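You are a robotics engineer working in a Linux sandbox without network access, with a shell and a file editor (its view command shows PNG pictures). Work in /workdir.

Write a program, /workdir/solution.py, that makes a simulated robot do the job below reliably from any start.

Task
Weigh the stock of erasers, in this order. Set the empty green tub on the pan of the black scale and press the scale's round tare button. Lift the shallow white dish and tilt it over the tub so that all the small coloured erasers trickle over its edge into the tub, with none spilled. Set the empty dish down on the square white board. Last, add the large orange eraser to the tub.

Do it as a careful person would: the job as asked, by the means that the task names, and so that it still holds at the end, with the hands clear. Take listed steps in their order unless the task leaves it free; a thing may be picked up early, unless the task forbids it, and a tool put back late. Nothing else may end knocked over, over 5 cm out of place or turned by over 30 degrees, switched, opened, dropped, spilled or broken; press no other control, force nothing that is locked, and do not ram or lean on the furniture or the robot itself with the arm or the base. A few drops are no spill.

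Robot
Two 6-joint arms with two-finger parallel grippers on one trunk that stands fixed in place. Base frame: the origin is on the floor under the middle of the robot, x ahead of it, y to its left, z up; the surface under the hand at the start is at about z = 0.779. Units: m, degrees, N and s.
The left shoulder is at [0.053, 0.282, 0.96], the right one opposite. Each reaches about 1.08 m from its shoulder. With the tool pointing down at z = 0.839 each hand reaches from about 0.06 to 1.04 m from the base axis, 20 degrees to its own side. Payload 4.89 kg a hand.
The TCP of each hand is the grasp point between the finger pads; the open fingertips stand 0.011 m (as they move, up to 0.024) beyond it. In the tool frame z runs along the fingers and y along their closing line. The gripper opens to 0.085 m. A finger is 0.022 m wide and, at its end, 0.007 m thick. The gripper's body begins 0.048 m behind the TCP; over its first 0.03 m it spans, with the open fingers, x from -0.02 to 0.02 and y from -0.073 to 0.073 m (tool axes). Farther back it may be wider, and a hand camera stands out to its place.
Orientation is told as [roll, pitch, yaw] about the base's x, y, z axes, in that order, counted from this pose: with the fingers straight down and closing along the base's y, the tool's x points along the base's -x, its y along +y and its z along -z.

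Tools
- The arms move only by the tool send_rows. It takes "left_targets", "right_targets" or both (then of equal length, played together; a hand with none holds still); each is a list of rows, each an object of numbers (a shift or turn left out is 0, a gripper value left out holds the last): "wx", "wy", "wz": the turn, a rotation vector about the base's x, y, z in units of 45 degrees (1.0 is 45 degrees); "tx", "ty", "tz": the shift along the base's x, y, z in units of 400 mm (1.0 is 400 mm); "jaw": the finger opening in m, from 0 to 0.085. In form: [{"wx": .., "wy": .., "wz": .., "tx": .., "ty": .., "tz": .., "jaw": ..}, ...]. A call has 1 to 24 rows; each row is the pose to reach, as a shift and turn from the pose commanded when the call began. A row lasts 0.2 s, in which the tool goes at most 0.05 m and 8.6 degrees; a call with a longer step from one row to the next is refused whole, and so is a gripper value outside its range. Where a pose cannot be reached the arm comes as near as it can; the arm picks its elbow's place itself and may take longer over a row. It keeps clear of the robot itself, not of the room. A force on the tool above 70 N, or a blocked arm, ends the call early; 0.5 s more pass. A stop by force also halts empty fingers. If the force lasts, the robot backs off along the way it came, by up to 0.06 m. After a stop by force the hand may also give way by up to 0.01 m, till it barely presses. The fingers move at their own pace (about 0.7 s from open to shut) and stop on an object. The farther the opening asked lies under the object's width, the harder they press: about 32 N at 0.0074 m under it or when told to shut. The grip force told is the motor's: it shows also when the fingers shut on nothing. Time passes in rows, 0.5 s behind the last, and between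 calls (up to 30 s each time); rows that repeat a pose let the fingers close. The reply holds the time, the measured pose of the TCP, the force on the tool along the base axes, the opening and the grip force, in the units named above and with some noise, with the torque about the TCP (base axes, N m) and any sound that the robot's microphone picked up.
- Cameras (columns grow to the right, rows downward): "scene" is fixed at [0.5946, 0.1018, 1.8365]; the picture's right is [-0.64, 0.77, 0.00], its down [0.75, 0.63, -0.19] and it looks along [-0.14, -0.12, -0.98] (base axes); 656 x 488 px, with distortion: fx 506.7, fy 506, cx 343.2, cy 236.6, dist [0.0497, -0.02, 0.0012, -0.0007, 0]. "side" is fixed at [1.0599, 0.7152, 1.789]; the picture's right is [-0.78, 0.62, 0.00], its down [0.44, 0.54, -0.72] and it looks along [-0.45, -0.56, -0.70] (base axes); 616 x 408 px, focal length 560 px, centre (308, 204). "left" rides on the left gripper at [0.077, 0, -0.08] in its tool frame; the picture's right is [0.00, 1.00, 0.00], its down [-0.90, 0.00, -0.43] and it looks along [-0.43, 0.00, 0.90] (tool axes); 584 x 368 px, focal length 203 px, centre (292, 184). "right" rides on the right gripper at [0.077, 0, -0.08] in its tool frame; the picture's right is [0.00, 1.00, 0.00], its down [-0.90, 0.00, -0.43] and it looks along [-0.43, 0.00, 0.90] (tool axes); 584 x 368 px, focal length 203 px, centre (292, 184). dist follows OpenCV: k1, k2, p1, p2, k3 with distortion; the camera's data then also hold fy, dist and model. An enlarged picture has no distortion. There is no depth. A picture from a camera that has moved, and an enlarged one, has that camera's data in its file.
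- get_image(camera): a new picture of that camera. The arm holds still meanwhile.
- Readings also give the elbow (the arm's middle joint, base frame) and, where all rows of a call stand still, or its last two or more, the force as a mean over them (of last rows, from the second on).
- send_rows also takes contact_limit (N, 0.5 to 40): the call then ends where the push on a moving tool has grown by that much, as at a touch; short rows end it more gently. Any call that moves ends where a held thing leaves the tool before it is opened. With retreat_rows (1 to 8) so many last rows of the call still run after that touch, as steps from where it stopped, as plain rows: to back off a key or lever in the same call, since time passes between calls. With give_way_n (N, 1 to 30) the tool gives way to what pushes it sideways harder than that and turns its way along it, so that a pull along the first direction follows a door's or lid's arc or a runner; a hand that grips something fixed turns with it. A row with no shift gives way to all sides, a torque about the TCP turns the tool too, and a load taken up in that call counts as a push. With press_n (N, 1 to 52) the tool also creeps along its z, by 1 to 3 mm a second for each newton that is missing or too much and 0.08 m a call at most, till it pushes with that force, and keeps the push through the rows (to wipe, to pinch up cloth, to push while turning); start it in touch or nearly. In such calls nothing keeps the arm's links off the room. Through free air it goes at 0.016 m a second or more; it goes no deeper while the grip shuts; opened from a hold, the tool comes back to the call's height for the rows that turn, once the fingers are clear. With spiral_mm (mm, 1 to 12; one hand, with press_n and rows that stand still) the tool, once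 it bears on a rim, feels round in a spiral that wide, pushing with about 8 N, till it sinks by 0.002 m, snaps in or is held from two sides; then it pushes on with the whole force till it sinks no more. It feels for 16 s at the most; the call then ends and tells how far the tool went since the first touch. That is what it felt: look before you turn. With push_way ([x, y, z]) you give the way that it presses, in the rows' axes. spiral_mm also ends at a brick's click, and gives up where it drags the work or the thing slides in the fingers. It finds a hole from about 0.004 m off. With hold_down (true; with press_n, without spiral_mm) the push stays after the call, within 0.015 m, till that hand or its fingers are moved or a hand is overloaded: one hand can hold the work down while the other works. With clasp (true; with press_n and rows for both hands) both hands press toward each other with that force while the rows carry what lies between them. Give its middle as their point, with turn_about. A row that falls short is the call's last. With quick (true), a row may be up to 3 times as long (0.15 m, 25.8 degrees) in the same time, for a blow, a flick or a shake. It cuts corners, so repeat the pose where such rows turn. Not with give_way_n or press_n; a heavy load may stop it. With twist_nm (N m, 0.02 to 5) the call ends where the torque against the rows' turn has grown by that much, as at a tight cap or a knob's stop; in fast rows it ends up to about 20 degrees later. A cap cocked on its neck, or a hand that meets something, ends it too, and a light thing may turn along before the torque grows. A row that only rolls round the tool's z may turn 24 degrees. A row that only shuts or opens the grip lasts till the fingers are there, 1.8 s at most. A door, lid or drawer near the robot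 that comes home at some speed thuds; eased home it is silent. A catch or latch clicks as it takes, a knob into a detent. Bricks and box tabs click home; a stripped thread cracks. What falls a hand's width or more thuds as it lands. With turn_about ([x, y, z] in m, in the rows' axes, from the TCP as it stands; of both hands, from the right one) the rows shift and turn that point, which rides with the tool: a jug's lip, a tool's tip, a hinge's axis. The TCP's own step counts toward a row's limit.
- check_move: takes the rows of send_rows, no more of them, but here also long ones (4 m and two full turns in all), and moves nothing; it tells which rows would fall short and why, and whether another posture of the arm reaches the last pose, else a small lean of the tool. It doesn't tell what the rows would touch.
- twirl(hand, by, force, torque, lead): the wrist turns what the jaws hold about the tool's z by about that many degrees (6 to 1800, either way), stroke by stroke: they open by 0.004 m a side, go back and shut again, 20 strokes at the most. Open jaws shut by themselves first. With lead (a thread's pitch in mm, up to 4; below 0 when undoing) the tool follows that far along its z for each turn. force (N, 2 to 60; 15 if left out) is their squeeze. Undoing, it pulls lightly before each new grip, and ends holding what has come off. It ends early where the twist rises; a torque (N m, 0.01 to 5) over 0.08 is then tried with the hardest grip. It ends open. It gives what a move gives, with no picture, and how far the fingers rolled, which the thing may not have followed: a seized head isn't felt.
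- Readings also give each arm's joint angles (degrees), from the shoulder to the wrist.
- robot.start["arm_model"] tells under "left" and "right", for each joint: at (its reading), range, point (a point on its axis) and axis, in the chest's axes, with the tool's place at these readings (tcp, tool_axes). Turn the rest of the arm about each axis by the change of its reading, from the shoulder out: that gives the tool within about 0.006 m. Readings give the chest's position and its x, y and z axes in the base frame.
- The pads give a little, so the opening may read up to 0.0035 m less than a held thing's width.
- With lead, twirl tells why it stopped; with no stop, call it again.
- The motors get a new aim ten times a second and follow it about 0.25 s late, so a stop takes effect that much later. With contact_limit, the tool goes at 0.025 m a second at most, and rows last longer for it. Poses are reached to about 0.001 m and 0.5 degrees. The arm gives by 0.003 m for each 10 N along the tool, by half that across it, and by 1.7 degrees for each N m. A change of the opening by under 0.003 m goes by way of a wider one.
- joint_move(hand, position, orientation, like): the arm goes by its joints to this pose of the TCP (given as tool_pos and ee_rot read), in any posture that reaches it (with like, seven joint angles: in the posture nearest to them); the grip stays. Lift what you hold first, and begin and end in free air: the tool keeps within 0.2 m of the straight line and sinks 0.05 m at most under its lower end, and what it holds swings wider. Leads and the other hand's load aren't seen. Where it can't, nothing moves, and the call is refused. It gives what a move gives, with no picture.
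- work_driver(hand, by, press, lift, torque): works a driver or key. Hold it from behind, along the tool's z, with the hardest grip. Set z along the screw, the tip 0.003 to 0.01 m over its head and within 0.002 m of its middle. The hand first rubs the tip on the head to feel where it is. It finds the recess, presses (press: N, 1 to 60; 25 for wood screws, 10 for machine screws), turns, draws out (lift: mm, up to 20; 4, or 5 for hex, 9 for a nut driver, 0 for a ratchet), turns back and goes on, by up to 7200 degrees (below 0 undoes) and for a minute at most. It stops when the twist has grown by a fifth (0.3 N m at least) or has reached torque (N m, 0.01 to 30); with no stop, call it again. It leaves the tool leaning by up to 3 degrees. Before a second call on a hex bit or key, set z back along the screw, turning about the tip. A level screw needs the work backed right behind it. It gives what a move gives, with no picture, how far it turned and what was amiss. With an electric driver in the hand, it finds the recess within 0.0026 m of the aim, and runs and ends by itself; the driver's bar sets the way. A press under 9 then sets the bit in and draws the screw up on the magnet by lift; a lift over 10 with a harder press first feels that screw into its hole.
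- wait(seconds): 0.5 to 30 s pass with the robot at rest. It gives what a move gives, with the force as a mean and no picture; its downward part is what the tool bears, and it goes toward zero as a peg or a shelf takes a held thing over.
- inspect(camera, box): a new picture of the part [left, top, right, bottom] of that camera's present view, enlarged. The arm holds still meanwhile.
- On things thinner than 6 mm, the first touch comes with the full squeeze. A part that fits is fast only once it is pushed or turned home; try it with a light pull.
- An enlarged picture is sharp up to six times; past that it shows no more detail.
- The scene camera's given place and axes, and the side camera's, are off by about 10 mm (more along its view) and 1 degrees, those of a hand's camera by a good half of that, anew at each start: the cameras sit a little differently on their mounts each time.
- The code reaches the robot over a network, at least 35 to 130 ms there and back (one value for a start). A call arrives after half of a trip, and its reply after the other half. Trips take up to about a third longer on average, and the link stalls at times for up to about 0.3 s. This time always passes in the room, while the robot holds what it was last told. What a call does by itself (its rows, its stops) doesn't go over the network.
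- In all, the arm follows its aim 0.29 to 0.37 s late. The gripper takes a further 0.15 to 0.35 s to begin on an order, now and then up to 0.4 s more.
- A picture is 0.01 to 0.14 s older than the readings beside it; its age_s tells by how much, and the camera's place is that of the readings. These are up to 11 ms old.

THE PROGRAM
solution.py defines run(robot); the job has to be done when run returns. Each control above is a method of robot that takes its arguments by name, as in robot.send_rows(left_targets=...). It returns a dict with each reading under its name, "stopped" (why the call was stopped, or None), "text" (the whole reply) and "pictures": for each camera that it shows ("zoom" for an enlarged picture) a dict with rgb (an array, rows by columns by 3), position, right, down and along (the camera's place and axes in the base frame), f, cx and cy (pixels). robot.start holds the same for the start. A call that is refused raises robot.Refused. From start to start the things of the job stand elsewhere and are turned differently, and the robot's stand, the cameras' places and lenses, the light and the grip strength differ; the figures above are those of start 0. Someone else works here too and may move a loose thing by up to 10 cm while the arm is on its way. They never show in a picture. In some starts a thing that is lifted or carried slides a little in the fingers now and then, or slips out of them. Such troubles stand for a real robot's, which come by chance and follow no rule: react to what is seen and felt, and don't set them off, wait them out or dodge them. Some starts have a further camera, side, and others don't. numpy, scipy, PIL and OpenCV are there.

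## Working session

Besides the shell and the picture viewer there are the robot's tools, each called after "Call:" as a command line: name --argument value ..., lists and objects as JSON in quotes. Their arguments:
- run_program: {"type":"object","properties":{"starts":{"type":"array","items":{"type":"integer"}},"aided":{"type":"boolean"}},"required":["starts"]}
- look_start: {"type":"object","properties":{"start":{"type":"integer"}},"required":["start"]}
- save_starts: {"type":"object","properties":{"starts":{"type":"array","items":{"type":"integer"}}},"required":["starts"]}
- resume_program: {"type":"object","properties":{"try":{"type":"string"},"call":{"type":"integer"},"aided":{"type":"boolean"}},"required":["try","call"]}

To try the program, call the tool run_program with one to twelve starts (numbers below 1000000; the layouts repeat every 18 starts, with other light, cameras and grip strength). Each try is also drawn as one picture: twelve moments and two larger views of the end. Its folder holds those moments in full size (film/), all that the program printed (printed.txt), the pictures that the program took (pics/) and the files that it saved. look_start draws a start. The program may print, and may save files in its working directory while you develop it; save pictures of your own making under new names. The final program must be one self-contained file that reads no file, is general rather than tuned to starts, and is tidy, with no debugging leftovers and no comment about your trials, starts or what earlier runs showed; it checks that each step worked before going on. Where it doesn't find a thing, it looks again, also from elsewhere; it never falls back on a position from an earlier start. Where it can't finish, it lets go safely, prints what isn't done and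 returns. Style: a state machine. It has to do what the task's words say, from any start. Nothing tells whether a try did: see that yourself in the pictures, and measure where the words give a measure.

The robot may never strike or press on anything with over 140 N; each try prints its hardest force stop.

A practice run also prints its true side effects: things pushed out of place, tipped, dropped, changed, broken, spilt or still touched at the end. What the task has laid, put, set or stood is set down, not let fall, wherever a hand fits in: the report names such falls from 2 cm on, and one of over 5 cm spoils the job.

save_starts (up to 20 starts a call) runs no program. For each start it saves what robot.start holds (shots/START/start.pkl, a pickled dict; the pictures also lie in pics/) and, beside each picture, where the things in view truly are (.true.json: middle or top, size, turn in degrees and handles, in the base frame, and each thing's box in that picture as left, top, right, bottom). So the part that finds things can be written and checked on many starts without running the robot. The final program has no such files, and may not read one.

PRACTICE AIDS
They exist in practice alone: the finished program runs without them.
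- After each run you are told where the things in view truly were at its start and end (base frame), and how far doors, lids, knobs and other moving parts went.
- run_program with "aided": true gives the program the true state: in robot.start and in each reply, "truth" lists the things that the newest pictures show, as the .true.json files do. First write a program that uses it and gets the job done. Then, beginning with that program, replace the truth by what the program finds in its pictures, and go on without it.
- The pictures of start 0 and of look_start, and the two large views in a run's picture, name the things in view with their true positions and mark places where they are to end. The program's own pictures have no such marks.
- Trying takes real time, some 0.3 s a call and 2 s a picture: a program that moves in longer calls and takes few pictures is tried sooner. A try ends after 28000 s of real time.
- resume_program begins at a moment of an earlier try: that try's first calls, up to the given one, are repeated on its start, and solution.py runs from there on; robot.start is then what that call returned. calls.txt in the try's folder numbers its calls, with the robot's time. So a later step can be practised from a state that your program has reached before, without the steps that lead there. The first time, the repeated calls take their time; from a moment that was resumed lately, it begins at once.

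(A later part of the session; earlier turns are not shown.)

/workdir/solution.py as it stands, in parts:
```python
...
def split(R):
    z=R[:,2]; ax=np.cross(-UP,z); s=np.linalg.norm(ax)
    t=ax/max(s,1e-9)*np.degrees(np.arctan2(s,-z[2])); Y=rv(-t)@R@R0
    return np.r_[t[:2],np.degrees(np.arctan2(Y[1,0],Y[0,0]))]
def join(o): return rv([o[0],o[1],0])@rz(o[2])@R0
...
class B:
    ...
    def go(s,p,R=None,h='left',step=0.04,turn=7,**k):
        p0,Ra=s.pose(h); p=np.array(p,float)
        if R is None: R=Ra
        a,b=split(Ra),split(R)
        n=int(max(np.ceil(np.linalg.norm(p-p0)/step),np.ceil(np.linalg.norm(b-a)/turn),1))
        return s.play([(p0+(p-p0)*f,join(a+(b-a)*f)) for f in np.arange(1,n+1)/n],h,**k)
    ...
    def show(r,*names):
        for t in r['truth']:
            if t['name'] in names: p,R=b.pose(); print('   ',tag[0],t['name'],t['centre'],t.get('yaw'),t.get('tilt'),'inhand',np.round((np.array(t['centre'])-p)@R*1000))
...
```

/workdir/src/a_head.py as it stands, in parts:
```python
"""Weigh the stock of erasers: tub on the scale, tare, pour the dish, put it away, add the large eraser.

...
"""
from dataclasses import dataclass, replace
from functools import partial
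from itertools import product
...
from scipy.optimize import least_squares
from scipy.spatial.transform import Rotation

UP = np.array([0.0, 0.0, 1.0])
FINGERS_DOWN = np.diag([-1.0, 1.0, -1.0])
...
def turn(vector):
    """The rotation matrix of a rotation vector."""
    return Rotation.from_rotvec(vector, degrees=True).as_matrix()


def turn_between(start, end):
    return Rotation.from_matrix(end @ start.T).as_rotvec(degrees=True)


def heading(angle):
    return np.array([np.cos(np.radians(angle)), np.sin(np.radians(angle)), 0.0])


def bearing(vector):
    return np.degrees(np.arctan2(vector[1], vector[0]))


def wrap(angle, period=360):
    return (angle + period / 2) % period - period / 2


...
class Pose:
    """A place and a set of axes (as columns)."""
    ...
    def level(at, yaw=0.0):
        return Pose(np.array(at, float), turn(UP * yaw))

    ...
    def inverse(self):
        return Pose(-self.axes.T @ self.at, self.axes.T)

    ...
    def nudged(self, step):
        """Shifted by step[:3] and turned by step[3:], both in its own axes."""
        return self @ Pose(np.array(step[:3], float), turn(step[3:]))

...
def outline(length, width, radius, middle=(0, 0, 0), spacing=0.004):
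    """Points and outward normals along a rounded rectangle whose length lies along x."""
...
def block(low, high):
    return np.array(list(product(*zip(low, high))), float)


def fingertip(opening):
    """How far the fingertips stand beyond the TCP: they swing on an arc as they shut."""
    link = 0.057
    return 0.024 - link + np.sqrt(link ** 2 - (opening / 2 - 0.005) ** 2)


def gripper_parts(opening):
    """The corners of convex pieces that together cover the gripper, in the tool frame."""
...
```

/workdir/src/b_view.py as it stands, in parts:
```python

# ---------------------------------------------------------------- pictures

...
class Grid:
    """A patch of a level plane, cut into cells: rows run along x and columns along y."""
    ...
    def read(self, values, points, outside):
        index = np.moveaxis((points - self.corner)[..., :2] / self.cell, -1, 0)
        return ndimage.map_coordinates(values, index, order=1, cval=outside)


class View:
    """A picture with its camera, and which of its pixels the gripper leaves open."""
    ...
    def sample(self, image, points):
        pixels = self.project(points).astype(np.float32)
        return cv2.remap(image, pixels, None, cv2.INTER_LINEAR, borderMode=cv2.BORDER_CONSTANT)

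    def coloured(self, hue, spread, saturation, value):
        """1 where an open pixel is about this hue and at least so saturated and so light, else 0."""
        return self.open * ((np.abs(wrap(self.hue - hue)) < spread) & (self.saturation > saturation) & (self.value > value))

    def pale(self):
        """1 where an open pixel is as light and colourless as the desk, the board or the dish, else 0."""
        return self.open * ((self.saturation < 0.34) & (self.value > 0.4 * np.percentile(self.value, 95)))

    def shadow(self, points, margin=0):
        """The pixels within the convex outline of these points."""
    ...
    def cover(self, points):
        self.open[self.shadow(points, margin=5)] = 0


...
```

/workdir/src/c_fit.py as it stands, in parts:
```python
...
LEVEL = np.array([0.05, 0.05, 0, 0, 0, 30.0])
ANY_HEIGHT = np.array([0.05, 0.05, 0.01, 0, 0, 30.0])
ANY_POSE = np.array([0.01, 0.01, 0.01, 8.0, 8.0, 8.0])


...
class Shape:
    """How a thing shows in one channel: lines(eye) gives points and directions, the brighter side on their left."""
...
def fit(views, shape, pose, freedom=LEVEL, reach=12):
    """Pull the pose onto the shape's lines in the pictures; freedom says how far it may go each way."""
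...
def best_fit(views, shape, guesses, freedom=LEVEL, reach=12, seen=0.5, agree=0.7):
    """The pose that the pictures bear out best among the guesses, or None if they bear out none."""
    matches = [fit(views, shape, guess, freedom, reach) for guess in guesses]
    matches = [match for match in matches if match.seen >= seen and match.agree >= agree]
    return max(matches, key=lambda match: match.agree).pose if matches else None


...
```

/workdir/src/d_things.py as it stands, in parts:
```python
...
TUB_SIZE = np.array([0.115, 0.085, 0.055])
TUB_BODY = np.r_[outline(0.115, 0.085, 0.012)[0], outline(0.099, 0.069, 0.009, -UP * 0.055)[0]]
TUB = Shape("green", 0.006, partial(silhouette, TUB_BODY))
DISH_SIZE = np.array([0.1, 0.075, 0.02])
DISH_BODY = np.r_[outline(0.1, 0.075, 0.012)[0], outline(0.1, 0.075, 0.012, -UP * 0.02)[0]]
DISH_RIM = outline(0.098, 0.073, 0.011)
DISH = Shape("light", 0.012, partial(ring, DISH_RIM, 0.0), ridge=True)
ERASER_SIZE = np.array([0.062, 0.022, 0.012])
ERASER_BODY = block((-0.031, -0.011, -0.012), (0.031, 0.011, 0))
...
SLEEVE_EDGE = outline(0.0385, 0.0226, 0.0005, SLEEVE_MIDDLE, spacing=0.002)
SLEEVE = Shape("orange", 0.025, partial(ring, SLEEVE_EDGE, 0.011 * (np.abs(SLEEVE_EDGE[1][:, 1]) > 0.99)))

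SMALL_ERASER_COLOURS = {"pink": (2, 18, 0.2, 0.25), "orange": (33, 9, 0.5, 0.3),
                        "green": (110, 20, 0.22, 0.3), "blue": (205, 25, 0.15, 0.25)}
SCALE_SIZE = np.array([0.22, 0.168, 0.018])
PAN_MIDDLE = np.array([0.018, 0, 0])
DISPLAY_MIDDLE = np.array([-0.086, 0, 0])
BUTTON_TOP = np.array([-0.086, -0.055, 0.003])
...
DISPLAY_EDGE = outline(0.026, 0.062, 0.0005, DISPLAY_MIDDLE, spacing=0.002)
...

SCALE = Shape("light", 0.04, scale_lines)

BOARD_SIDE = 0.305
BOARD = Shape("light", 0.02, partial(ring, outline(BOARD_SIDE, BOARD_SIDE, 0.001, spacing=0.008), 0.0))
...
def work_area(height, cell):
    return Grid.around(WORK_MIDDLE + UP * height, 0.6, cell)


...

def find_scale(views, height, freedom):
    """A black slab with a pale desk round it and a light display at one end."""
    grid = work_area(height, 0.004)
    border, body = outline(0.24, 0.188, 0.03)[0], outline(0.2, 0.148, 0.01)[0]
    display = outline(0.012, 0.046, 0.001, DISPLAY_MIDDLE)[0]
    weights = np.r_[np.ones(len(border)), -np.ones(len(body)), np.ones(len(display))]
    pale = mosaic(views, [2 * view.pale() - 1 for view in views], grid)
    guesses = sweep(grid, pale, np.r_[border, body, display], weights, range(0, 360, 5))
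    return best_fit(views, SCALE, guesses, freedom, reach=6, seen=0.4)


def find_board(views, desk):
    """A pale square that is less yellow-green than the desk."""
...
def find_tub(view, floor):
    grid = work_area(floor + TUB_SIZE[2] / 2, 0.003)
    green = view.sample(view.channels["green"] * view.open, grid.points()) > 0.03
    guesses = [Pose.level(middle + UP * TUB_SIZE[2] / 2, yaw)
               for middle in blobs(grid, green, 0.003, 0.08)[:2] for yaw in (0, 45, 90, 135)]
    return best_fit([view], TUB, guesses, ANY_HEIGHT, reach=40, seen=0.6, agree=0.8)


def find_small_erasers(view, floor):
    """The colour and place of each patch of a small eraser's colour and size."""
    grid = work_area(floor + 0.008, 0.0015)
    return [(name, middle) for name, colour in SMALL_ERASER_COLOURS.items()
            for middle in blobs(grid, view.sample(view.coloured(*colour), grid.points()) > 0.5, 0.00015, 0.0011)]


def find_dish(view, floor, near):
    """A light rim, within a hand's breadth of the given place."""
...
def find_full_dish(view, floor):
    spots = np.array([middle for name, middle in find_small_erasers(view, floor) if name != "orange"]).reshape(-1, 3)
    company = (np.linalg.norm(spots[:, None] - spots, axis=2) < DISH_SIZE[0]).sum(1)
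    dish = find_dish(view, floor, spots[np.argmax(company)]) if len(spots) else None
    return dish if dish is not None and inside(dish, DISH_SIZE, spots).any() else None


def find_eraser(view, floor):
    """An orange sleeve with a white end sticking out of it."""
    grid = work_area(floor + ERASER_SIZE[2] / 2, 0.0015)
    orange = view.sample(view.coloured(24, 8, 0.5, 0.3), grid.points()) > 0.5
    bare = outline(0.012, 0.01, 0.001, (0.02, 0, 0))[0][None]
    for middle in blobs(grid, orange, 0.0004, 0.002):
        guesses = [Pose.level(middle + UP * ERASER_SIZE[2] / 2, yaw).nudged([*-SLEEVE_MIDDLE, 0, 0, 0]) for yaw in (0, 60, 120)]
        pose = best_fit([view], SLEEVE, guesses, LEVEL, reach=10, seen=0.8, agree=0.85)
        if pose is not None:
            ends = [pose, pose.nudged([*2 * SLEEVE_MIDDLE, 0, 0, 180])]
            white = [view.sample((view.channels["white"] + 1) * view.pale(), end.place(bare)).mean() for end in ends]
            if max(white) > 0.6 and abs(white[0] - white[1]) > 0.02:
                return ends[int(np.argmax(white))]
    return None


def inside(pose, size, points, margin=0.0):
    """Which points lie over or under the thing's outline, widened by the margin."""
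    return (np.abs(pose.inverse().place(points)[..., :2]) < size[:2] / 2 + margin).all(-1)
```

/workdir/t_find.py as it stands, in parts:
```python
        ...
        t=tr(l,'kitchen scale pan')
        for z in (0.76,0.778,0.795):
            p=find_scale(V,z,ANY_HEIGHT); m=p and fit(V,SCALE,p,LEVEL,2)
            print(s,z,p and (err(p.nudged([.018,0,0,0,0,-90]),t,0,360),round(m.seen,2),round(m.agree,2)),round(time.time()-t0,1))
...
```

View /workdir/v/a.png

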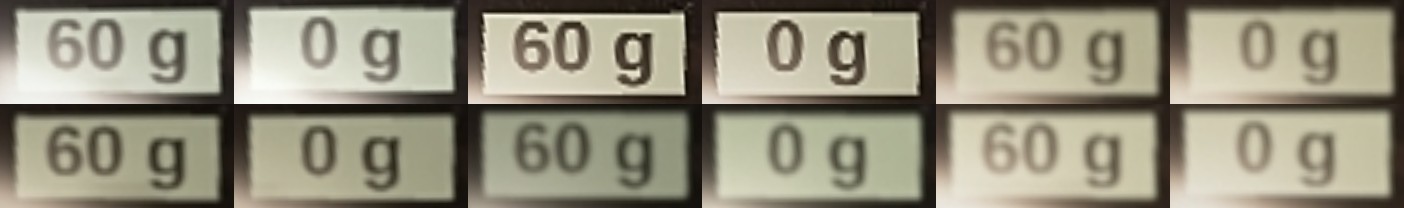

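```bash
cd /workdir && python - <<'E'
s=open('src/a_head.py').read()
s=s.replace('''from dataclasses import dataclass, replace
''','''from collections import Counter
from dataclasses import dataclass
from enum import Enum, auto
''').replace('from scipy.spatial.transform','from scipy.spatial import cKDTree\nfrom scipy.spatial.transform')
s+='''

def hand_points(opening):
    """Points all over the gripper and its camera, in the tool frame."""
    camera = block((0.034, -0.018, -0.11), (0.1, 0.018, -0.072))
    plug = block((-0.055, -0.018, -0.15), (-0.034, 0.018, -0.11))
    shares = np.linspace(0, 0.5, 5)[:, None, None, None]
    points = [(part[:, None] * shares + part * (1 - shares)).reshape(-1, 3)
              for part in gripper_parts(opening) + [camera, plug]]
    return np.unique(np.round(np.concatenate(points) / 0.003), axis=0) * 0.003
'''
open('src/a_head.py','w').write(s)
s=open('src/c_fit.py').read()
s=s.replace("ANY_POSE = np.array([0.01, 0.01, 0.01, 8.0, 8.0, 8.0])\n","")
open('src/c_fit.py','w').write(s)

s=open('src/d_things.py').read()
s=s.replace('''SCALE = Shape("light", 0.04, scale_lines)
''','''SCALE = Shape("light", 0.04, scale_lines)
DISPLAY = Shape("light", 0.04, partial(ring, DISPLAY_EDGE, 0.0))
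''')
s=s.replace('''def find_scale(views, height, freedom):''','''def find_scale(views, height):''').replace('''    return best_fit(views, SCALE, guesses, freedom, reach=6, seen=0.4)
''','''    scale = best_fit(views, SCALE, guesses, ANY_HEIGHT, reach=6, seen=0.4)
    return scale and fit(views, DISPLAY, scale, np.array([0.01, 0.01, 0.01, 0, 0, 0]), reach=3).pose


def display_text_width(view, scale):
    """How wide the text on the scale's display is, or None where it can't be made out."""
    along, across = np.meshgrid(np.arange(-0.027, 0.0271, 0.0005), np.arange(-0.007, 0.0071, 0.0005))
    points = scale.place(DISPLAY_MIDDLE + np.stack([across, along, np.zeros_like(along)], -1))
    light = view.sample(view.channels["light"], points)
    ink = (ndimage.grey_closing(light, (1, 21)) - light).max(0)
    if view.sample(view.open, points).min() < 0.9 or ink.max() < 0.1:
        return None
    return np.ptp(along[0, ink > 0.3 * ink.max()])
''')
open('src/d_things.py','w').write(s)
E
cat > src/e_plan.py <<'E'


# ---------------------------------------------------------------- grips and the room they need

@dataclass(frozen=True)
class Grip:
    hand: Pose          # the tool in the thing's frame
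    opening: float      # the fingers' gap on the way in
    squeeze: float      # the gap asked for while holding
    width: float        # the gap that shows that the thing is held
    cost: float = 0.0


def tub_grips():
    """Pinch the middle of one wall, slanted as the wall is."""
    for quarter, side, (lean, cost) in product(range(4), (-90, 90), ((-25, 0), (-5, 2))):
        out = heading(90 * quarter)
        hand = Pose.tool(out * (TUB_SIZE[quarter % 2] / 2 - 0.0015) - UP * 0.006, 90 * quarter + side, lean)
        yield Grip(Pose(hand.at, turn(np.cross(UP, out) * 5.5) @ hand.axes), 0.04, 0.0, 0.003, cost)


def dish_grips():
    """Span the dish from one end with a low hand, so that it can pour over the other end."""
    for end in (0, 180):
        yield Grip(Pose.tool(-heading(end) * 0.025 - UP * 0.001, end + 180, 55), 0.085, 0.06, DISH_SIZE[1])


def eraser_grips():
    """Span the eraser across or along, with the fingertips just off the desk."""
    for quarter, lean in product(range(4), (-20, -5, 10)):
        width, slant = ERASER_SIZE[1 - quarter % 2], np.radians(lean)
        height = fingertip(width) * np.cos(slant) + 0.011 * abs(np.sin(slant)) + 0.0025 - ERASER_SIZE[2]
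        hand = Pose.tool(heading(90 * quarter) * 0.012 * np.sin(slant) + UP * height, 90 * quarter, lean)
        yield Grip(hand, width + 0.02, 0.0, width, 2 * (quarter % 2) + (lean + 20) / 30)


@dataclass(frozen=True, eq=False)
class Thing:
    name: str
    size: np.ndarray
    body: np.ndarray
    shape: Shape
    grips: tuple


THE_TUB = Thing("tub", TUB_SIZE, TUB_BODY, TUB, tuple(tub_grips()))
THE_DISH = Thing("dish", DISH_SIZE, DISH_BODY, DISH, tuple(dish_grips()))
THE_ERASER = Thing("large eraser", ERASER_SIZE, ERASER_BODY, SLEEVE, tuple(eraser_grips()))


class Clutter:
    """The space just over the desk through which no picture has yet shown a bare, pale surface."""

    def __init__(self, desk, scale):
        self.points = np.concatenate([work_area(desk + rise, 0.005).points() for rise in np.arange(0.005, 0.09, 0.005)])
        self.scale = inside(scale, SCALE_SIZE, self.points) & (self.points[..., 2] < scale.at[2] + 0.002)
        self.unknown = ~inside(scale, SCALE_SIZE, self.points, margin=0.01)

    def carve(self, view):
        self.unknown &= view.sample(cv2.erode(view.pale(), None), self.points) < 0.5

    def around(self, thing, pose, others):
        """A search tree of all that may stand near the thing, with the other things' points."""
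        taken = (self.unknown | self.scale) & ~inside(pose, thing.size, self.points, margin=0.012)
        taken &= np.linalg.norm(self.points - pose.at, axis=-1) < 0.25
        return cKDTree(np.concatenate([self.points[taken], *others]))


def dish_spots(view, board, shoulder):
    """Poses for the dish on the bare part of the board, the roomiest and nearest first."""
    grid = Grid.around([0, 0, 0], BOARD_SIDE / 2, 0.002)
    bare = np.pad(view.sample(view.pale(), board.place(grid.points())) > 0.5, 1)
    room = ndimage.distance_transform_edt(bare)[1:-1, 1:-1] * grid.cell
    footprint = np.r_[outline(0.1, 0.1, 0.02, spacing=0.01)[0], outline(0.04, 0.04, 0.01, spacing=0.01)[0]]
    spots = []
    for middle, (swing, cost) in product(board.place(grid.points()[::8, ::8].reshape(-1, 3)), ((65, 0), (40, 0.002))):
        spot = Pose.level(middle + UP * DISH_SIZE[2], bearing(middle - shoulder) + swing)
        gap = grid.read(room, board.inverse().place(spot.place(footprint)), 0).min()
        if gap > 0.004:
            spots.append((cost + 0.05 * np.linalg.norm(middle - shoulder) - min(gap, 0.025), spot))
    return [spot for _, spot in sorted(spots, key=lambda entry: entry[0])]
E
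cat > src/f_arm.py <<'E'


# ---------------------------------------------------------------- the arm

class Setback(Exception):
    """A step has not worked; the state machine decides how to go on."""


class Dropped(Setback):
    """The fingers no longer hold what they carried."""


def tilt_and_yaw(axes):
    """A tool's orientation as a tilt (a rotation vector's x and y) after a yaw; blending these keeps the wrist unwound."""
    tilt = Rotation.align_vectors([axes[:, 2]], [-UP])[0].as_rotvec(degrees=True)
    return np.r_[tilt[:2], bearing((turn(-tilt) @ axes @ FINGERS_DOWN)[:, 0])]


def line(start, end, step, swing=7.0):
    """Poses from start to end, at most step metres and swing degrees apart."""
    first, last = tilt_and_yaw(start.axes), tilt_and_yaw(end.axes)
    count = int(np.ceil(max(np.linalg.norm(end.at - start.at) / step, np.linalg.norm(last - first) / swing, 1)))
    angles = np.linspace(first, last, count + 1)[1:]
    places = np.linspace(start.at, end.at, count + 1)[1:]
    return [Pose(at, turn([x, y, 0]) @ turn(UP * yaw) @ FINGERS_DOWN) for at, (x, y, yaw) in zip(places, angles)]


def close_to(pose, other, shift, angle):
    return np.linalg.norm(pose.at - other.at) < shift and np.linalg.norm(turn_between(pose.axes, other.axes)) < angle


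class Arm:
    def __init__(self, robot, hand):
        self.robot, self.hand, self.reply = robot, hand, robot.start
        self.aim = self.pose
        self.shoulder = np.add(robot.start["arm_model"][hand]["point"][0], robot.start["chest position"])

    @property
    def pose(self):
        axes = Rotation.from_euler("xyz", self.reply[self.hand + "_ee_rot"], degrees=True).as_matrix() @ FINGERS_DOWN
        return Pose(np.array(self.reply[self.hand + "_tool_pos"], float), axes)

    @property
    def opening(self):
        return self.reply[self.hand + "_grip_width"]

    def targets(self, poses, jaw=None):
        rows = [dict(zip(("tx", "ty", "tz", "wx", "wy", "wz"),
                         np.r_[(pose.at - self.aim.at) / 0.4, turn_between(self.aim.axes, pose.axes) / 45].tolist()))
                for pose in poses]
        return {self.hand + "_targets": rows if jaw is None else [dict(row, jaw=float(jaw)) for row in rows]}

    def play(self, poses, jaw=None, contact_limit=None):
        """Run through the poses and come to rest; tells whether a touch ended the move early."""
        poses = list(poses) + [poses[-1]] * 2
        options = {"contact_limit": contact_limit} if contact_limit else {}
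        for first in range(0, len(poses), 24):
            part = poses[first:first + 24]
            self.reply = self.robot.send_rows(**self.targets(part, jaw), **options)
            stopped = self.reply["stopped"]
            self.aim = self.pose if stopped else part[-1]
            if stopped and "left the tool" in stopped:
                raise Dropped("it slipped out of the fingers")
            if stopped and not contact_limit:
                raise Setback("the arm was stopped: " + stopped)
            if stopped:
                return True
        if not close_to(self.pose, self.aim, 0.008, 4):
            raise Setback("the arm fell short of its aim")
        self.aim = self.pose
        return False

    def move(self, *goals, step=0.025, jaw=None):
        legs = zip((self.aim,) + goals, goals)
        self.play([pose for start, end in legs for pose in line(start, end, step)], jaw)

    def feel(self, goal, step=0.0015, force=3):
        """Creep toward the goal; tells whether something was touched on the way."""
        return self.play(line(self.aim, goal, step), contact_limit=force)

    def set_jaw(self, opening):
        self.play([self.aim], jaw=opening)

    def over(self, goal, height):
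        """The way to the goal at no less than this height."""
        return [pose + UP * max(0.0, height - pose.at[2]) for pose in (self.aim, goal)] + [goal]

    def reaches(self, goals):
        poses = [pose for start, end in zip([self.aim] + goals, goals) for pose in line(start, end, 0.3, 60)]
        return "every row is in reach" in self.robot.check_move(**self.targets(poses))["text"]
E
cat > src/g_job.py <<'E'


# ---------------------------------------------------------------- seeing and handling things

ROUGH_DESK_HEIGHT = 0.77
TRAVEL_HEIGHT = 0.2
SURVEY_STANDS = [Pose.tool([0.6, 0.1, 1.02]), Pose.tool([0.6, 0.1, 1.02], 70), Pose.tool([0.62, 0.1, 1.0], 0, -25),
                 Pose.tool([0.6, 0.1, 1.02], -70), Pose.tool([0.62, 0.1, 1.0], -80, 35), Pose.tool([0.5, 0.05, 1.0], -90),
                 Pose.tool([0.7, -0.08, 1.08], -20)]
SEARCH_STANDS = [Pose.tool([x, y, 1.08], yaw) for x, y, yaw in
                 ((0.8, 0.2, 0), (0.55, 0.2, -45), (0.55, -0.1, -45), (0.75, -0.1, 0))]


class Workplace:
    """What is known of the desk, and the skills that the steps of the job share."""

    def __init__(self, robot):
        self.robot, self.arm = robot, Arm(robot, "left")
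        self.mount = np.zeros(6)
        self.desk = ROUGH_DESK_HEIGHT
        self.scale = self.board = self.clutter = None
        self.places = {}            # where each loose thing was last seen at rest
        self.dish_is_full = True
        self.held = self.grip = self.in_hand = None

    def picture(self):
        self.arm.reply = self.robot.get_image(camera="left")
        return self.arm.reply["pictures"]["left"], self.arm.pose, self.arm.opening

    def look(self):
        picture, tool, opening = self.picture()
        view = View(picture, self.mount, tool, opening)
        if self.held is None:
            self.clutter.carve(view)
        return view

    def travel(self, goal, jaw=None):
        near = np.linalg.norm(goal.at - self.arm.aim.at) < 0.02 and close_to(goal, self.arm.aim, 0.02, 15)
        rise, *rest = [goal, goal] if near else self.arm.over(goal, self.desk + TRAVEL_HEIGHT)
        if not close_to(rise, self.arm.aim, 0.002, 1) and not near:
            self.arm.move(rise)
        self.arm.move(*rest, step=0.035, jaw=jaw)

    def stands_over(self, point):
        """Hand poses from which the camera looks down on the point, from three sides."""
        outward = bearing(point - self.arm.shoulder)
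        lean = -15 if np.linalg.norm((point - self.arm.shoulder)[:2]) > 0.8 else 0
        for yaw in (outward, outward - 50, outward + 50):
            at = point * [1, 1, 0] + UP * (self.desk + TRAVEL_HEIGHT) + heading(yaw) * (0.04 + 0.004 * lean)
            yield Pose.tool(at, yaw, lean)

    def floor_under(self, point):
        for pose, size in ((self.scale, SCALE_SIZE), (self.board, np.full(3, BOARD_SIDE))):
            if inside(pose, size, point):
                return pose.at[2]
        return self.desk

    def spot(self, thing, view):
        """The thing's pose at rest, if this view shows it."""
        known = self.places.get(thing)
        floor = self.desk if known is None else known.at[2] - thing.size[2]
        if thing is THE_TUB:
            pose = find_tub(view, self.scale.at[2])
        elif thing is THE_ERASER:
            pose = find_eraser(view, self.desk) or find_eraser(view, self.scale.at[2])
        elif self.dish_is_full:
            pose = find_full_dish(view, floor)
        else:
            pose = find_dish(view, floor, known.at)
        if pose is None:
            return None
        eye, rest = view.camera.at, self.floor_under(pose.at) + thing.size[2]
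        if abs(pose.at[2] - rest) < 0.012 or thing is THE_ERASER:
            pose = Pose(eye + (pose.at - eye) * (rest - eye[2]) / (pose.at[2] - eye[2]), pose.axes)
            pose = fit([view], thing.shape, pose, LEVEL, reach=3).pose
        self.places[thing] = pose
        return pose

    def locate(self, thing, here=True):
        """Look for the thing from here, then from over its last place, then from all round the desk."""
        if here and self.spot(thing, self.look()):
            return self.places[thing]
        over = list(self.stands_over(self.places[thing].at)) if thing in self.places else []
        for stand in over + SEARCH_STANDS:
            if self.arm.reaches(self.arm.over(stand, self.desk + TRAVEL_HEIGHT)):
                self.travel(stand, jaw=0.085)
                if self.spot(thing, self.look()):
                    return self.places[thing]
        raise Setback(f"the {thing.name} is nowhere to be seen")

    def hover(self, thing, hand):
        """Where the hand waits, with the thing in plain view, before it goes down to grip."""
        back = hand.axes[:, 2] * [-0.035, -0.035, 0] if thing is THE_DISH else 0
        return hand + (UP * 0.04 + back if thing is THE_DISH else UP * 0.075)

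    def choose_grip(self, thing, pose):
        """The grip within reach that keeps best clear of what stands round the thing."""
        others = [place.place(np.concatenate([other.body * [1, 1, share] for share in (0.3, 0.6, 1)]))
                  for other, place in self.places.items() if other is not thing]
        clutter = self.clutter.around(thing, pose, others)
        easy = bearing(pose.at - self.arm.shoulder) - (60 if thing is THE_DISH else 0)

        def cost(grip):
            hand = pose @ grip.hand
            gap = min(clutter.query(hand.place(hand_points(grip.opening)), distance_upper_bound=0.02)[0].min(), 0.02)
            twist = abs(wrap(tilt_and_yaw(hand.axes)[2] - easy))
            return grip.cost + (twist / 45) ** 2 + (0 if thing is THE_DISH else 15 * (1 - gap / 0.02) ** 2)

        for grip in sorted(thing.grips, key=cost)[:max(1, len(thing.grips) // 2)]:
            hand = pose @ grip.hand
            if self.arm.reaches(self.arm.over(self.hover(thing, hand), self.desk + TRAVEL_HEIGHT) + [hand]):
                return grip
        raise Setback(f"the {thing.name} is out of reach")

    def take(self, thing, lift):
        """Line up over the thing till it stays where it was seen, grip it and lift it a little."""
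        pose = self.places[thing] if thing in self.places else self.locate(thing, here=False)
        for _ in range(5):
            grip = self.choose_grip(thing, pose)
            hover = self.hover(thing, pose @ grip.hand)
            self.travel(hover, jaw=grip.opening)
            planned, pose = pose, self.locate(thing)
            if thing is not THE_ERASER:
                pose = self.places[thing] = facing(pose, planned.yaw)
            if close_to(pose, planned, 0.008, 8) and close_to(self.arm.pose, hover, 0.01, 5):
                break
        else:
            raise Setback(f"the {thing.name} does not stay where it was seen")
        hand = pose @ grip.hand
        self.arm.move(hand + UP * 0.04)
        if self.arm.feel(hand, step=0.003, force=4) and self.arm.pose.at[2] > hand.at[2] + 0.004:
            raise Setback(f"the fingers met something on the way down to the {thing.name}")
        self.arm.set_jaw(grip.squeeze)
        self.held, self.grip, self.in_hand = thing, grip, grip.hand.inverse()
        self.check_width()
        self.arm.move(self.arm.aim + UP * lift, step=0.008)
        self.gauge()

    def check_width(self):
        if abs(self.arm.opening - self.grip.width) > max(0.0017, self.grip.width / 12):
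            raise Dropped(f"the fingers are {self.arm.opening:.4f} apart")

    def gauge(self):
        """Measure how the held thing sits between the fingers; returns the view used."""
        view = self.look()
        self.check_width()
        closing = np.abs(self.grip.hand.axes[:, 1])
        freedom = np.r_[0.01 - 0.009 * closing, 0.5 + 8 * closing]
        slides = product((0, -0.01, 0.01), (0,), (0, -0.01, 0.01), (0,), (0, -12, 12), (0,))
        guesses = [self.arm.pose.nudged(slide) @ self.in_hand for slide in slides]
        pose = (best_fit([view], self.held.shape, guesses[:1], freedom, reach=8, seen=0.3, agree=0.93)
                or best_fit([view], self.held.shape, guesses, freedom, reach=10, seen=0.3, agree=0.85))
        if pose is not None:
            self.in_hand = self.arm.pose.inverse() @ pose
        view.cover((self.arm.pose @ self.in_hand).place(self.held.body))
        return view

    @property
    def held_pose(self):
        return self.arm.aim @ self.in_hand

    def hand_for(self, pose):
        return pose @ self.in_hand.inverse()

    def carry(self, *poses, step=0.02):
        self.arm.move(*[self.hand_for(pose) for pose in poses], step=step)

    def easy_turn(self, goal):
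        """The goal, or the goal turned end for end, whichever twists the wrist less."""
        def twist(pose):
            yaw = tilt_and_yaw(self.hand_for(pose).axes)[2]
            return abs(yaw - tilt_and_yaw(self.arm.aim.axes)[2]) + 2 * abs(yaw + 15)
        return min(goal, goal.nudged([0, 0, 0, 0, 0, 180]), key=twist)

    def set_down(self, goal):
        """From just over the goal, lower the held thing till it is felt to stand, and let go."""
        self.gauge()
        self.carry(goal + UP * 0.008, step=0.008)
        if not self.arm.feel(self.hand_for(goal + UP * -0.015)):
            raise Setback(f"nothing is felt under the {self.held.name}")
        self.places[self.held] = goal
        self.let_go(self.grip.opening)

    def let_go(self, opening):
        self.held = None
        self.arm.set_jaw(opening)
        self.arm.move(self.arm.aim + UP * 0.075, step=0.015)


def facing(pose, yaw):
    """The pose of a thing whose ends look alike, with its x as near to this heading as can be."""
    return Pose.level(pose.at, yaw + wrap(pose.yaw - yaw, 180))


# ---------------------------------------------------------------- the job

class State(Enum):
    SURVEY = auto()
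    PLACE_TUB = auto()
    TARE = auto()
    TAKE_DISH = auto()
    POUR = auto()
    RETURN_DISH = auto()
    PUT_DISH = auto()
    CHECK_TUB = auto()
    ADD_ERASER = auto()
    DONE = auto()


STEPS = ("set the tub on the scale", "tare the scale", "pour the small erasers into the tub",
         "set the dish on the board", "add the large eraser")
TUB_SET, TARED, POURED, DISH_PUT, ERASER_ADDED = STEPS
MOST_VISITS = 7
PAN_TOLERANCE = 0.018
ZERO_TEXT_WIDTH = 0.036


class Job(Workplace):
    """One method for each state; it returns the next state or raises a Setback."""

    def __init__(self, robot):
        super().__init__(robot)
        self.visits = Counter()
        self.done = set()
        self.spots = []
        self.colours = set()

    @property
    def pan(self):
        """The tub's pose in the middle of the pan: lengthwise across the arm's reach, as the dish will pour."""
        middle = self.scale.place(PAN_MIDDLE)
        return Pose.level(middle + UP * TUB_SIZE[2], bearing(middle - self.arm.shoulder) + 97)

    def on_pan(self, tub):
        straight = POURED in self.done or abs(wrap(tub.yaw - self.pan.yaw, 180)) < 12
        return straight and np.linalg.norm(tub.at - self.pan.at) < PAN_TOLERANCE

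    def survey(self):
        idle = Arm(self.robot, "right") if self.visits[State.SURVEY] == 1 else None
        if idle:
            idle.move(Pose.tool([0.35, -0.55, 1.2]), Pose.tool([0.3, -0.7, 1.2]), step=0.04)
        shift = np.array([0.05, -0.06, 0.03]) * wrap(self.visits[State.SURVEY] - 1, 3)
        shots = []
        for stand in SURVEY_STANDS:
            self.travel(stand + shift, jaw=0.085)
            shots.append(self.picture())
        self.mount, marks = mount_correction([View(picture, np.zeros(6), *hand) for picture, *hand in shots],
                                             shots[0][1].at * [1, 1, 0] + UP * (self.desk + 0.01))
        if not marks:
            raise Setback("the hand camera can't be calibrated")
        views = [View(picture, self.mount, *hand) for picture, *hand in shots]
        scale = find_scale(views, self.desk + SCALE_SIZE[2] / 2)
        board = scale and find_board(views, scale.at[2] - SCALE_SIZE[2])
        if board is None:
            raise Setback("the scale or the board is not to be seen")
        self.scale, self.board, self.desk = scale, board, scale.at[2] - SCALE_SIZE[2]
        self.clutter = Clutter(self.desk, scale)
        for view in views:
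            self.clutter.carve(view)
        for thing in (THE_TUB, THE_DISH, THE_ERASER):
            any(self.spot(thing, view) for view in reversed(views))
        return State.PLACE_TUB

    def place_tub(self):
        self.done -= {TUB_SET} if POURED in self.done else {TUB_SET, TARED}
        self.take(THE_TUB, lift=0.022)
        goal = self.easy_turn(self.pan)
        rise = UP * max(self.held_pose.at[2] - goal.at[2], 0.022)
        if np.linalg.norm(self.held_pose.at - goal.at) > 0.15:
            self.carry(Pose.level([*self.board.at[:2], (goal + rise).at[2]], self.held_pose.yaw))
        self.carry(goal + rise)
        self.set_down(goal)
        if not self.on_pan(self.locate(THE_TUB)):
            raise Setback("the tub does not stand in the middle of the pan")
        self.done.add(TUB_SET)
        return State.CHECK_TUB if POURED in self.done else State.TARE

    def tare(self):
        def over_button(rise):
            return Pose.tool(self.scale.place(BUTTON_TOP) + UP * (fingertip(0) + rise), wrap(self.scale.yaw, 180))

        self.travel(over_button(0.085), jaw=0.0)
        view = self.look()
        view.cover(self.places[THE_TUB].place(TUB_BODY))
        scale = best_fit([view], SCALE, [self.scale], LEVEL, reach=5, seen=0.3, agree=0.5)
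        if scale is None or not close_to(scale, self.scale, 0.012, 6):
            return State.SURVEY
        self.scale = fit([view], DISPLAY, self.scale, np.array([0.01, 0.01, 0, 0, 0, 0]), reach=4).pose
        self.arm.move(over_button(0.008))
        self.arm.feel(over_button(-0.008), force=4 + self.visits[State.TARE])
        clicked = "click" in self.arm.reply["text"]
        self.arm.move(over_button(0.085))
        width = display_text_width(self.look(), self.scale)
        if not (clicked if width is None else width < ZERO_TEXT_WIDTH):
            raise Setback("the scale does not show zero")
        if not self.on_pan(self.locate(THE_TUB, here=False)):
            return State.PLACE_TUB
        self.done.add(TARED)
        return State.TAKE_DISH

    def take_dish(self):
        for stand in self.stands_over(self.board.at):
            if not self.spots:
                self.travel(stand + UP * 0.08, jaw=0.085)
                self.spots = dish_spots(self.look(), self.board, self.arm.shoulder)
        self.take(THE_DISH, lift=0.02)
        if self.grip.hand.at[0] > 0:
            self.places[THE_DISH] = self.places[THE_DISH].nudged([0, 0, 0, 0, 0, 180])
            self.in_hand = self.in_hand.nudged([0, 0, 0, 0, 0, 180])
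            self.grip = THE_DISH.grips[0]
        return State.PUT_DISH if POURED in self.done else State.POUR

    def pouring(self, tilt):
        """The dish tilted with its far edge over the near half of the tub."""
        tub = facing(self.places[THE_TUB], self.pan.yaw)
        lip = [-0.03, 0, 0.008 + DISH_SIZE[2] * max(0.0, np.cos(np.radians(tilt)))]
        return tub.nudged([*lip, 0, tilt, 0]).nudged([-DISH_SIZE[0] / 2, 0, 0, 0, 0, 0])

    def tilt_dish(self, start, end, step):
        tilts = np.linspace(start, end, int(np.ceil(abs(end - start) / step)) + 1)
        self.arm.play(line(self.arm.aim, self.hand_for(self.pouring(start)), 0.01)
                      + [self.hand_for(self.pouring(tilt)) for tilt in tilts[1:]])

    def follow_tub(self, view):
        """Update the tub's place from a view that shows only part of it; tells whether it was seen."""
        tub = self.places[THE_TUB]
        guesses = [tub + [x, y, 0] for x, y in product(np.arange(-0.09, 0.1, 0.03), repeat=2)]
        pose = (best_fit([view], TUB, [tub], LEVEL, reach=10, seen=0.25, agree=0.85)
                or best_fit([view], TUB, guesses, LEVEL, reach=30, seen=0.3, agree=0.85))
        self.places[THE_TUB] = pose or tub
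        return pose is not None

    def erasers_in_dish(self, view):
        within = view.shadow(self.held_pose.place(DISH_RIM[0] * 0.94))
        bare = View.__new__(View)
        return {name for name, colour in SMALL_ERASER_COLOURS.items() if (view.tinted(*colour) & within).sum() > 80}

    def pour(self):
        self.carry(Pose.level([*self.held_pose.at[:2], self.pouring(0).at[2] + 0.005], self.held_pose.yaw), step=0.012)
        self.carry(self.pouring(0))
        tilt = 0
        for goal in (0, 40, 72):
            self.tilt_dish(tilt, goal, 5)
            tilt, view = goal, self.gauge()
            self.colours |= self.erasers_in_dish(view)
            secure = close_to(self.in_hand, self.grip.hand.inverse(), 0.014, 14)
            if not (secure and self.follow_tub(view) and self.on_pan(self.places[THE_TUB])):
                self.tilt_dish(tilt, 0, 6)
                return State.RETURN_DISH
        for goal in (88, 102, 120, 130):
            self.tilt_dish(tilt, goal, 2)
            tilt, view = goal, self.gauge()
            if tilt > 110 and not self.erasers_in_dish(view):
                self.done.add(POURED)
                self.dish_is_full = False
                break
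        self.tilt_dish(tilt, 0, 6)
        return State.PUT_DISH if POURED in self.done else State.POUR

    def lay_dish(self, goal):
        height = self.held_pose.at[2]
        self.carry(Pose([*goal.at[:2], max(height, goal.at[2] + 0.02)] + np.zeros(3), goal.axes), goal + UP * 0.02)
        self.set_down(goal)

    def return_dish(self):
        self.lay_dish(self.places[THE_DISH])
        self.locate(THE_DISH)
        return State.TAKE_DISH if self.on_pan(self.locate(THE_TUB, here=False)) else State.PLACE_TUB

    def put_dish(self):
        for spot in self.spots[:30]:
            if self.arm.reaches([self.hand_for(spot + UP * 0.075), self.hand_for(spot + UP * -0.015)]):
                break
        else:
            raise Setback("no bare part of the board is within reach")
        self.lay_dish(spot)
        dish = self.locate(THE_DISH)
        if not inside(self.board, np.full(3, BOARD_SIDE), dish.place(DISH_BODY)).all():
            raise Setback("the dish does not stand wholly on the board")
        self.done.add(DISH_PUT)
        return State.CHECK_TUB

    def check_tub(self):
        tub = self.locate(THE_TUB, here=False)
        if not self.on_pan(tub):
            return State.PLACE_TUB
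        return State.DONE if ERASER_ADDED in self.done else State.ADD_ERASER

    def add_eraser(self):
        self.locate(THE_ERASER, here=False)
        self.take(THE_ERASER, lift=0.02)
        crosswise = 90 if self.grip.width < ERASER_SIZE[0] else 0

        def in_tub(rise):
            tub = self.places[THE_TUB]
            return self.easy_turn(Pose.level(tub.at + UP * (rise + ERASER_SIZE[2] - TUB_SIZE[2]), tub.yaw + crosswise))

        self.arm.move(self.arm.aim + UP * (in_tub(0.085).at[2] - self.held_pose.at[2]), step=0.015)
        for _ in range(4):
            planned = in_tub(0.085)
            self.carry(planned)
            if not self.follow_tub(self.gauge()):
                raise Setback("the tub is not under the hand")
            if close_to(in_tub(0.085), planned, 0.008, 8):
                break
        goal = in_tub(0.014)
        self.carry(goal + UP * 0.05, step=0.012)
        self.arm.feel(self.hand_for(goal), step=0.0025)
        self.let_go(self.grip.width + 0.009)
        self.done.add(ERASER_ADDED)
        return State.CHECK_TUB

    def recover(self, state, setback):
        """Get the hand free and clear; returns the state to go on with."""
        thing = self.held
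        if thing is not None and not isinstance(setback, Dropped):
            self.arm.move(self.hand_for(Pose.level([*self.places[thing].at[:2], self.held_pose.at[2]], self.places[thing].yaw)))
            self.carry(self.places[thing] + UP * 0.02)
            self.set_down(self.places[thing])
        elif thing is not None:
            self.places[thing] = Pose.level([*self.held_pose.at[:2], self.floor_under(self.held_pose.at) + thing.size[2]],
                                            self.held_pose.yaw)
            self.let_go(self.grip.opening)
        return State.TAKE_DISH if state in (State.POUR, State.RETURN_DISH, State.PUT_DISH) else state

    def work(self):
        state = State.SURVEY
        while state is not State.DONE and self.visits[state] < MOST_VISITS:
            self.visits[state] += 1
            try:
                state = getattr(self, state.name.lower())()
            except Setback as setback:
                print(f"{state.name}: {setback}")
                state = self.recover(state, setback)
        self.travel(self.arm.aim + UP * 0.03)
        missing = [step for step in STEPS if step not in self.done]
        print("Not done: " + "; ".join(missing) if missing else "Done.")


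def run(robot):
    Job(robot).work()
E
python - <<'E'
s=open('/workdir/src/b_view.py').read()
a=s.index('    def coloured'); b=s.index('    def pale')
s=s[:a]+'''    def tinted(self, hue, spread, saturation, value):
        """The pixels of about this hue that are at least so saturated and so light."""
        return (np.abs(wrap(self.hue - hue)) < spread) & (self.saturation > saturation) & (self.value > value)

'''+s[b:]
open('/workdir/src/b_view.py','w').write(s)
s=open('/workdir/src/d_things.py').read()
s=s.replace('view.coloured(*colour)','view.open * view.tinted(*colour)').replace('view.coloured(24, 8, 0.5, 0.3)','view.open * view.tinted(*SLEEVE_COLOUR)')
s=s.replace('SLEEVE = Shape(','SLEEVE_COLOUR = (24, 8, 0.5, 0.3)\nSLEEVE = Shape(')
open('/workdir/src/d_things.py','w').write(s)
s=open('/workdir/src/g_job.py').read()
s=s.replace("        bare = View.__new__(View)\n","")
open('/workdir/src/g_job.py','w').write(s)
E
cat > dev_tail.py <<'E'


# ---- development logging
import pickle as _pk, traceback as _tb, time as _tm
_LOG, _TXT, _JOB = [], [], [None]
def _say(*a):
    j = _JOB[0]
    _TXT.append("%6.1f " % (j.arm.reply.get("clock", 0) if j else 0) + " ".join(str(x) for x in a))
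def _p(p):
    return None if p is None else "%s y%.0f t%.0f" % (np.round(p.at, 4).tolist(), p.yaw, p.tilt)
class _Robot:
    def __init__(s, r): s._r = r
    def __getattr__(s, n):
        a = getattr(s._r, n)
        if n not in ("get_image", "send_rows", "check_move", "inspect"): return a
        def call(**k):
            r = a(**k); j = _JOB[0]
            if n == "get_image":
                _LOG.append(dict(tag=j.tag, cam=k["camera"], pic=r["pictures"][k["camera"]], truth=r.get("truth", []), mount=j.mount, held=j.held and j.held.name, in_hand=j.held and (j.in_hand.at, j.in_hand.axes),
                                 last={x: v for x, v in r.items() if x not in ("pictures", "truth", "text", "arm_model")}))
                _say("   pic", len(_LOG) - 1, *["%s %s y%s t%s;" % (t["name"][-6:], t.get("centre"), t.get("yaw"), t.get("tilt")) for t in r.get("truth", []) if t["name"] in ("small parts tub", "eraser dish", "eraser")])
            elif n == "send_rows":
                heard = [l for l in r["text"].split("\n") if "heard" in l]
                if r["stopped"] or heard: _say("   stop", (r["stopped"] or "")[:70], heard, r["left_tool_pos"], r["left_force"])
            elif "every row" not in r["text"]: _say("   check", r["text"][:160].replace("\n", " "))
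            return r
        return call
def _wrap(name, show):
    f = getattr(Job, name)
    def g(self, *a, **k):
        if show is None: self.tag = name; _say("==", name)
        r = f(self, *a, **k)
        if show is not None: _say("  ", name, show(self, r, *a))
        return r
    setattr(Job, name, g)
for _s in State:
    if hasattr(Job, _s.name.lower()): _wrap(_s.name.lower(), None)
_wrap("spot", lambda s, r, t, v: (t.name, _p(r)))
_wrap("choose_grip", lambda s, r, t, p: (t.name, t.grips.index(r) if False else [i for i, g in enumerate(t.grips) if g is r], np.round(tilt_and_yaw((p @ r.hand).axes)).tolist()))
_wrap("gauge", lambda s, r: (_p(s.held_pose), "slide", np.round((s.in_hand.at - s.grip.hand.inverse().at) * 1000).tolist(), np.round(turn_between(s.grip.hand.inverse().axes, s.in_hand.axes)).tolist(), s.arm.opening))
_wrap("follow_tub", lambda s, r, v: (r, _p(s.places[THE_TUB])))
_wrap("erasers_in_dish", lambda s, r, v: sorted(r))
_wrap("recover", lambda s, r, st, e: (st, repr(e), r))
_dtw = display_text_width
def display_text_width(*a):
    r = _dtw(*a); _say("   display", r); return r
_mc = mount_correction
def mount_correction(*a):
    r = _mc(*a); _say("   mount", np.round(r[0], 4).tolist(), r[1]); return r
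def run(robot):
    j = _JOB[0] = Job(_Robot(robot)); j.tag = ""
    try:
        j.work()
    except Exception:
        _say(_tb.format_exc()); print(_tb.format_exc()[-600:])
    finally:
        _say("scale", _p(j.scale), "board", _p(j.board), "visits", {k.name: v for k, v in j.visits.items() if v > 1})
        _pk.dump(_LOG, open("log.pkl", "wb")); open("log.txt", "w").write("\n".join(_TXT) + "\n")
E
cat > build.sh <<'E'
#!/bin/bash
cd /workdir; cat src/*.py > solution.py; [ "$1" = final ] || cat dev_tail.py >> solution.py; python -c "import solution" && wc -l solution.py
E
chmod +x build.sh; ./build.sh; python - <<'E'
import sys; sys.path.insert(0,'/workdir')
import pickle
st=pickle.load(open('/workdir/shots/0/start.pkl','rb')); print(st['arm_model']['left']['point'][:2],st['arm_model']['left']['range'],st['chest position'])
E
sed -i 's/find_scale(V,z,ANY_HEIGHT)/find_scale(V,z)/; s/(0.76,0.778,0.795)/(0.779,)/' t_find.py; python t_find.py scale
```

```text
1185 solution.py
[[0.06, 0.42, 0.0], [0.0528, 0.2822, 0.0]] [[-170.0, 170.0], [-95.0, 112.0], [0.0, 0.0], [2.0, 164.0], [-66.0, 273.0], [-170.0, 170.0], [-175.0, 175.0]] [0.0, 0.0001, 0.9601]
0 0.779 ('[ 0.4 -0.2 -0.7] -0', np.float64(0.89), np.float64(0.81)) 1.4
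1 0.779 ('[-0.6  0.4 -3.1] -0', np.float64(0.94), np.float64(0.91)) 1.6
5 0.779 ('[-0.  -0.9  0.2] 0', np.float64(0.94), np.float64(0.85)) 1.4
10 0.779 ('[-0.7 -0.6  0.7] -0', np.float64(0.93), np.float64(0.87)) 1.4
14 0.779 ('[ 1.1  0.5 -0.9] -0', np.float64(0.89), np.float64(0.82)) 1.8
15 0.779 ('[-0.3 -0.3  1.4] -0', np.float64(0.97), np.float64(0.92)) 1.8
```

Call:
run_program --starts '[0,14]' --aided true

```text
start 0: the program ran to its end; ended at 7 s after 3 calls; force stops 0; side effects: none; picture: runs/006_start0/film.png
truly, at the start (base frame, m): small parts tub middle [0.512, -0.168, 0.812], turned 53.0 degrees; kitchen scale pan top [0.658, 0.18, 0.778], turned -90.0 degrees; kitchen scale tare button middle [0.554, 0.125, 0.779], slid to -0.0 (shut 0.0, open 0.002); eraser dish middle [0.42, 0.18, 0.77], turned -90.0 degrees; small block eraser middle [0.408, 0.2, 0.768], turned -90.0 degrees; small block eraser middle [0.408, 0.16, 0.768], turned -90.0 degrees; small block eraser middle [0.434, 0.2, 0.768], turned -90.0 degrees; small block eraser middle [0.434, 0.16, 0.768], turned -90.0 degrees; square work board middle [0.611, -0.101, 0.782], turned -89.0 degrees; eraser middle [0.797, 0.152, 0.766], turned -51.0 degrees; shavings bin middle [0.41, 0.403, 0.859], turned -96.0 degrees; electric pencil sharpener middle [0.423, 0.391, 0.84], turned -96.0 degrees; small barrel plug middle [0.414, 0.337, 0.781], turned -6.0 degrees; steel ruler middle [0.403, -0.071, 0.78], turned -90.0 degrees; sharpened pencil middle [0.559, -0.055, 0.789], turned -174.0 degrees; sharpened pencil middle [0.556, -0.034, 0.789], turned -176.0 degrees
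truly, at the end (base frame, m): small parts tub middle [0.512, -0.168, 0.812], turned 53.0 degrees; kitchen scale pan top [0.658, 0.18, 0.778], turned -90.0 degrees; kitchen scale tare button middle [0.554, 0.125, 0.779], slid to -0.0 (shut 0.0, open 0.002); eraser dish middle [0.42, 0.18, 0.77], turned -90.0 degrees; small block eraser middle [0.408, 0.2, 0.768], turned -90.0 degrees; small block eraser middle [0.408, 0.16, 0.768], turned -90.0 degrees; small block eraser middle [0.434, 0.2, 0.768], turned -90.0 degrees; small block eraser middle [0.434, 0.16, 0.768], turned -90.0 degrees; square work board middle [0.611, -0.101, 0.782], turned -89.0 degrees; eraser middle [0.797, 0.152, 0.766], turned -51.0 degrees; unsharpened pencil middle [0.569, 0.032, 0.789], turned -176.0 degrees; unsharpened pencil middle [0.571, 0.012, 0.789], turned -177.0 degrees; unsharpened pencil middle [0.575, 0.003, 0.789], turned -177.0 degrees; unsharpened pencil middle [0.574, -0.005, 0.789], turned -177.0 degrees; unsharpened pencil middle [0.574, -0.014, 0.789], turned -177.0 degrees; kitchen scale middle [0.64, 0.18, 0.769], turned -90.0 degrees
truly, parts that move: kitchen scale tare button slides from 0 (shut) to 2 (open) mm: -0 at the start, -0 to -0 on the way, -0 at the end
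ile "solution.py", line 1159, in g
    r = f(self, *a, **k)
  File "solution.py", line 933, in survey
    shots.append(self.picture())
                 ~~~~~~~~~~~~^^
  File "solution.py", line 715, in picture
    return self.arm.reply["pictures"]["left"], self.arm.pose, self.arm.opening
                                               ^^^^^^^^^^^^^
  File "solution.py", line 637, in pose
    axes = Rotation.from_euler("xyz", self.reply[self.hand + "_ee_rot"], degrees=True).as_matrix() @ FINGERS_DOWN
                                      ~~~~~~~~~~^^^^^^^^^^^^^^^^^^^^^^^
KeyError: 'left_ee_rot'

start 14: the program ran to its end; ended at 6 s after 3 calls; force stops 0; side effects: none; picture: runs/006_start14/film.png
truly, at the start (base frame, m): small parts tub middle [0.653, -0.155, 0.812], turned -33.0 degrees; kitchen scale pan top [0.758, 0.23, 0.778], turned -90.0 degrees; kitchen scale tare button middle [0.654, 0.175, 0.779], slid to -0.0 (shut 0.0, open 0.002); eraser dish middle [0.52, 0.23, 0.77], turned -90.0 degrees; small block eraser middle [0.508, 0.25, 0.768], turned -90.0 degrees; small block eraser middle [0.508, 0.21, 0.768], turned -90.0 degrees; small block eraser middle [0.534, 0.25, 0.768], turned -90.0 degrees; small block eraser middle [0.534, 0.21, 0.768], turned -90.0 degrees; square work board middle [0.711, -0.051, 0.782], turned -89.0 degrees; eraser middle [0.933, 0.166, 0.766], turned 170.0 degrees; shavings bin middle [0.51, 0.453, 0.859], turned -96.0 degrees; electric pencil sharpener middle [0.523, 0.441, 0.84], turned -96.0 degrees; small barrel plug middle [0.514, 0.387, 0.781], turned -6.0 degrees; unsharpened pencil middle [0.669, 0.082, 0.789], turned -176.0 degrees; unsharpened pencil middle [0.671, 0.062, 0.789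], turned -177.0 degrees; unsharpened pencil middle [0.675, 0.053, 0.789], turned -177.0 degrees
truly, at the end (base frame, m): small parts tub middle [0.653, -0.155, 0.812], turned -33.0 degrees; kitchen scale pan top [0.758, 0.23, 0.778], turned -90.0 degrees; kitchen scale tare button middle [0.654, 0.175, 0.779], slid to -0.0 (shut 0.0, open 0.002); eraser dish middle [0.52, 0.23, 0.77], turned -90.0 degrees; small block eraser middle [0.508, 0.25, 0.768], turned -90.0 degrees; small block eraser middle [0.508, 0.21, 0.768], turned -90.0 degrees; small block eraser middle [0.534, 0.25, 0.768], turned -90.0 degrees; small block eraser middle [0.534, 0.21, 0.768], turned -90.0 degrees; square work board middle [0.711, -0.051, 0.782], turned -89.0 degrees; eraser middle [0.933, 0.166, 0.766], turned 170.0 degrees; unsharpened pencil middle [0.669, 0.082, 0.789], turned -176.0 degrees; unsharpened pencil middle [0.671, 0.062, 0.789], turned -177.0 degrees; unsharpened pencil middle [0.675, 0.053, 0.789], turned -177.0 degrees; unsharpened pencil middle [0.674, 0.044, 0.789], turned -177.0 degrees; unsharpened pencil middle [0.674, 0.036, 0.789], turned -177.0 degrees; sharpened pencil middle [0.656, 0.016, 0.789], turned -176.0 degrees
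truly, parts that move: kitchen scale tare button slides from 0 (shut) to 2 (open) mm: -0 at the start, -0 to -0 on the way, -0 at the end
ile "solution.py", line 1159, in g
    r = f(self, *a, **k)
  File "solution.py", line 933, in survey
    shots.append(self.picture())
                 ~~~~~~~~~~~~^^
  File "solution.py", line 715, in picture
    return self.arm.reply["pictures"]["left"], self.arm.pose, self.arm.opening
                                               ^^^^^^^^^^^^^
  File "solution.py", line 637, in pose
    axes = Rotation.from_euler("xyz", self.reply[self.hand + "_ee_rot"], degrees=True).as_matrix() @ FINGERS_DOWN
                                      ~~~~~~~~~~^^^^^^^^^^^^^^^^^^^^^^^
KeyError: 'left_ee_rot'
```

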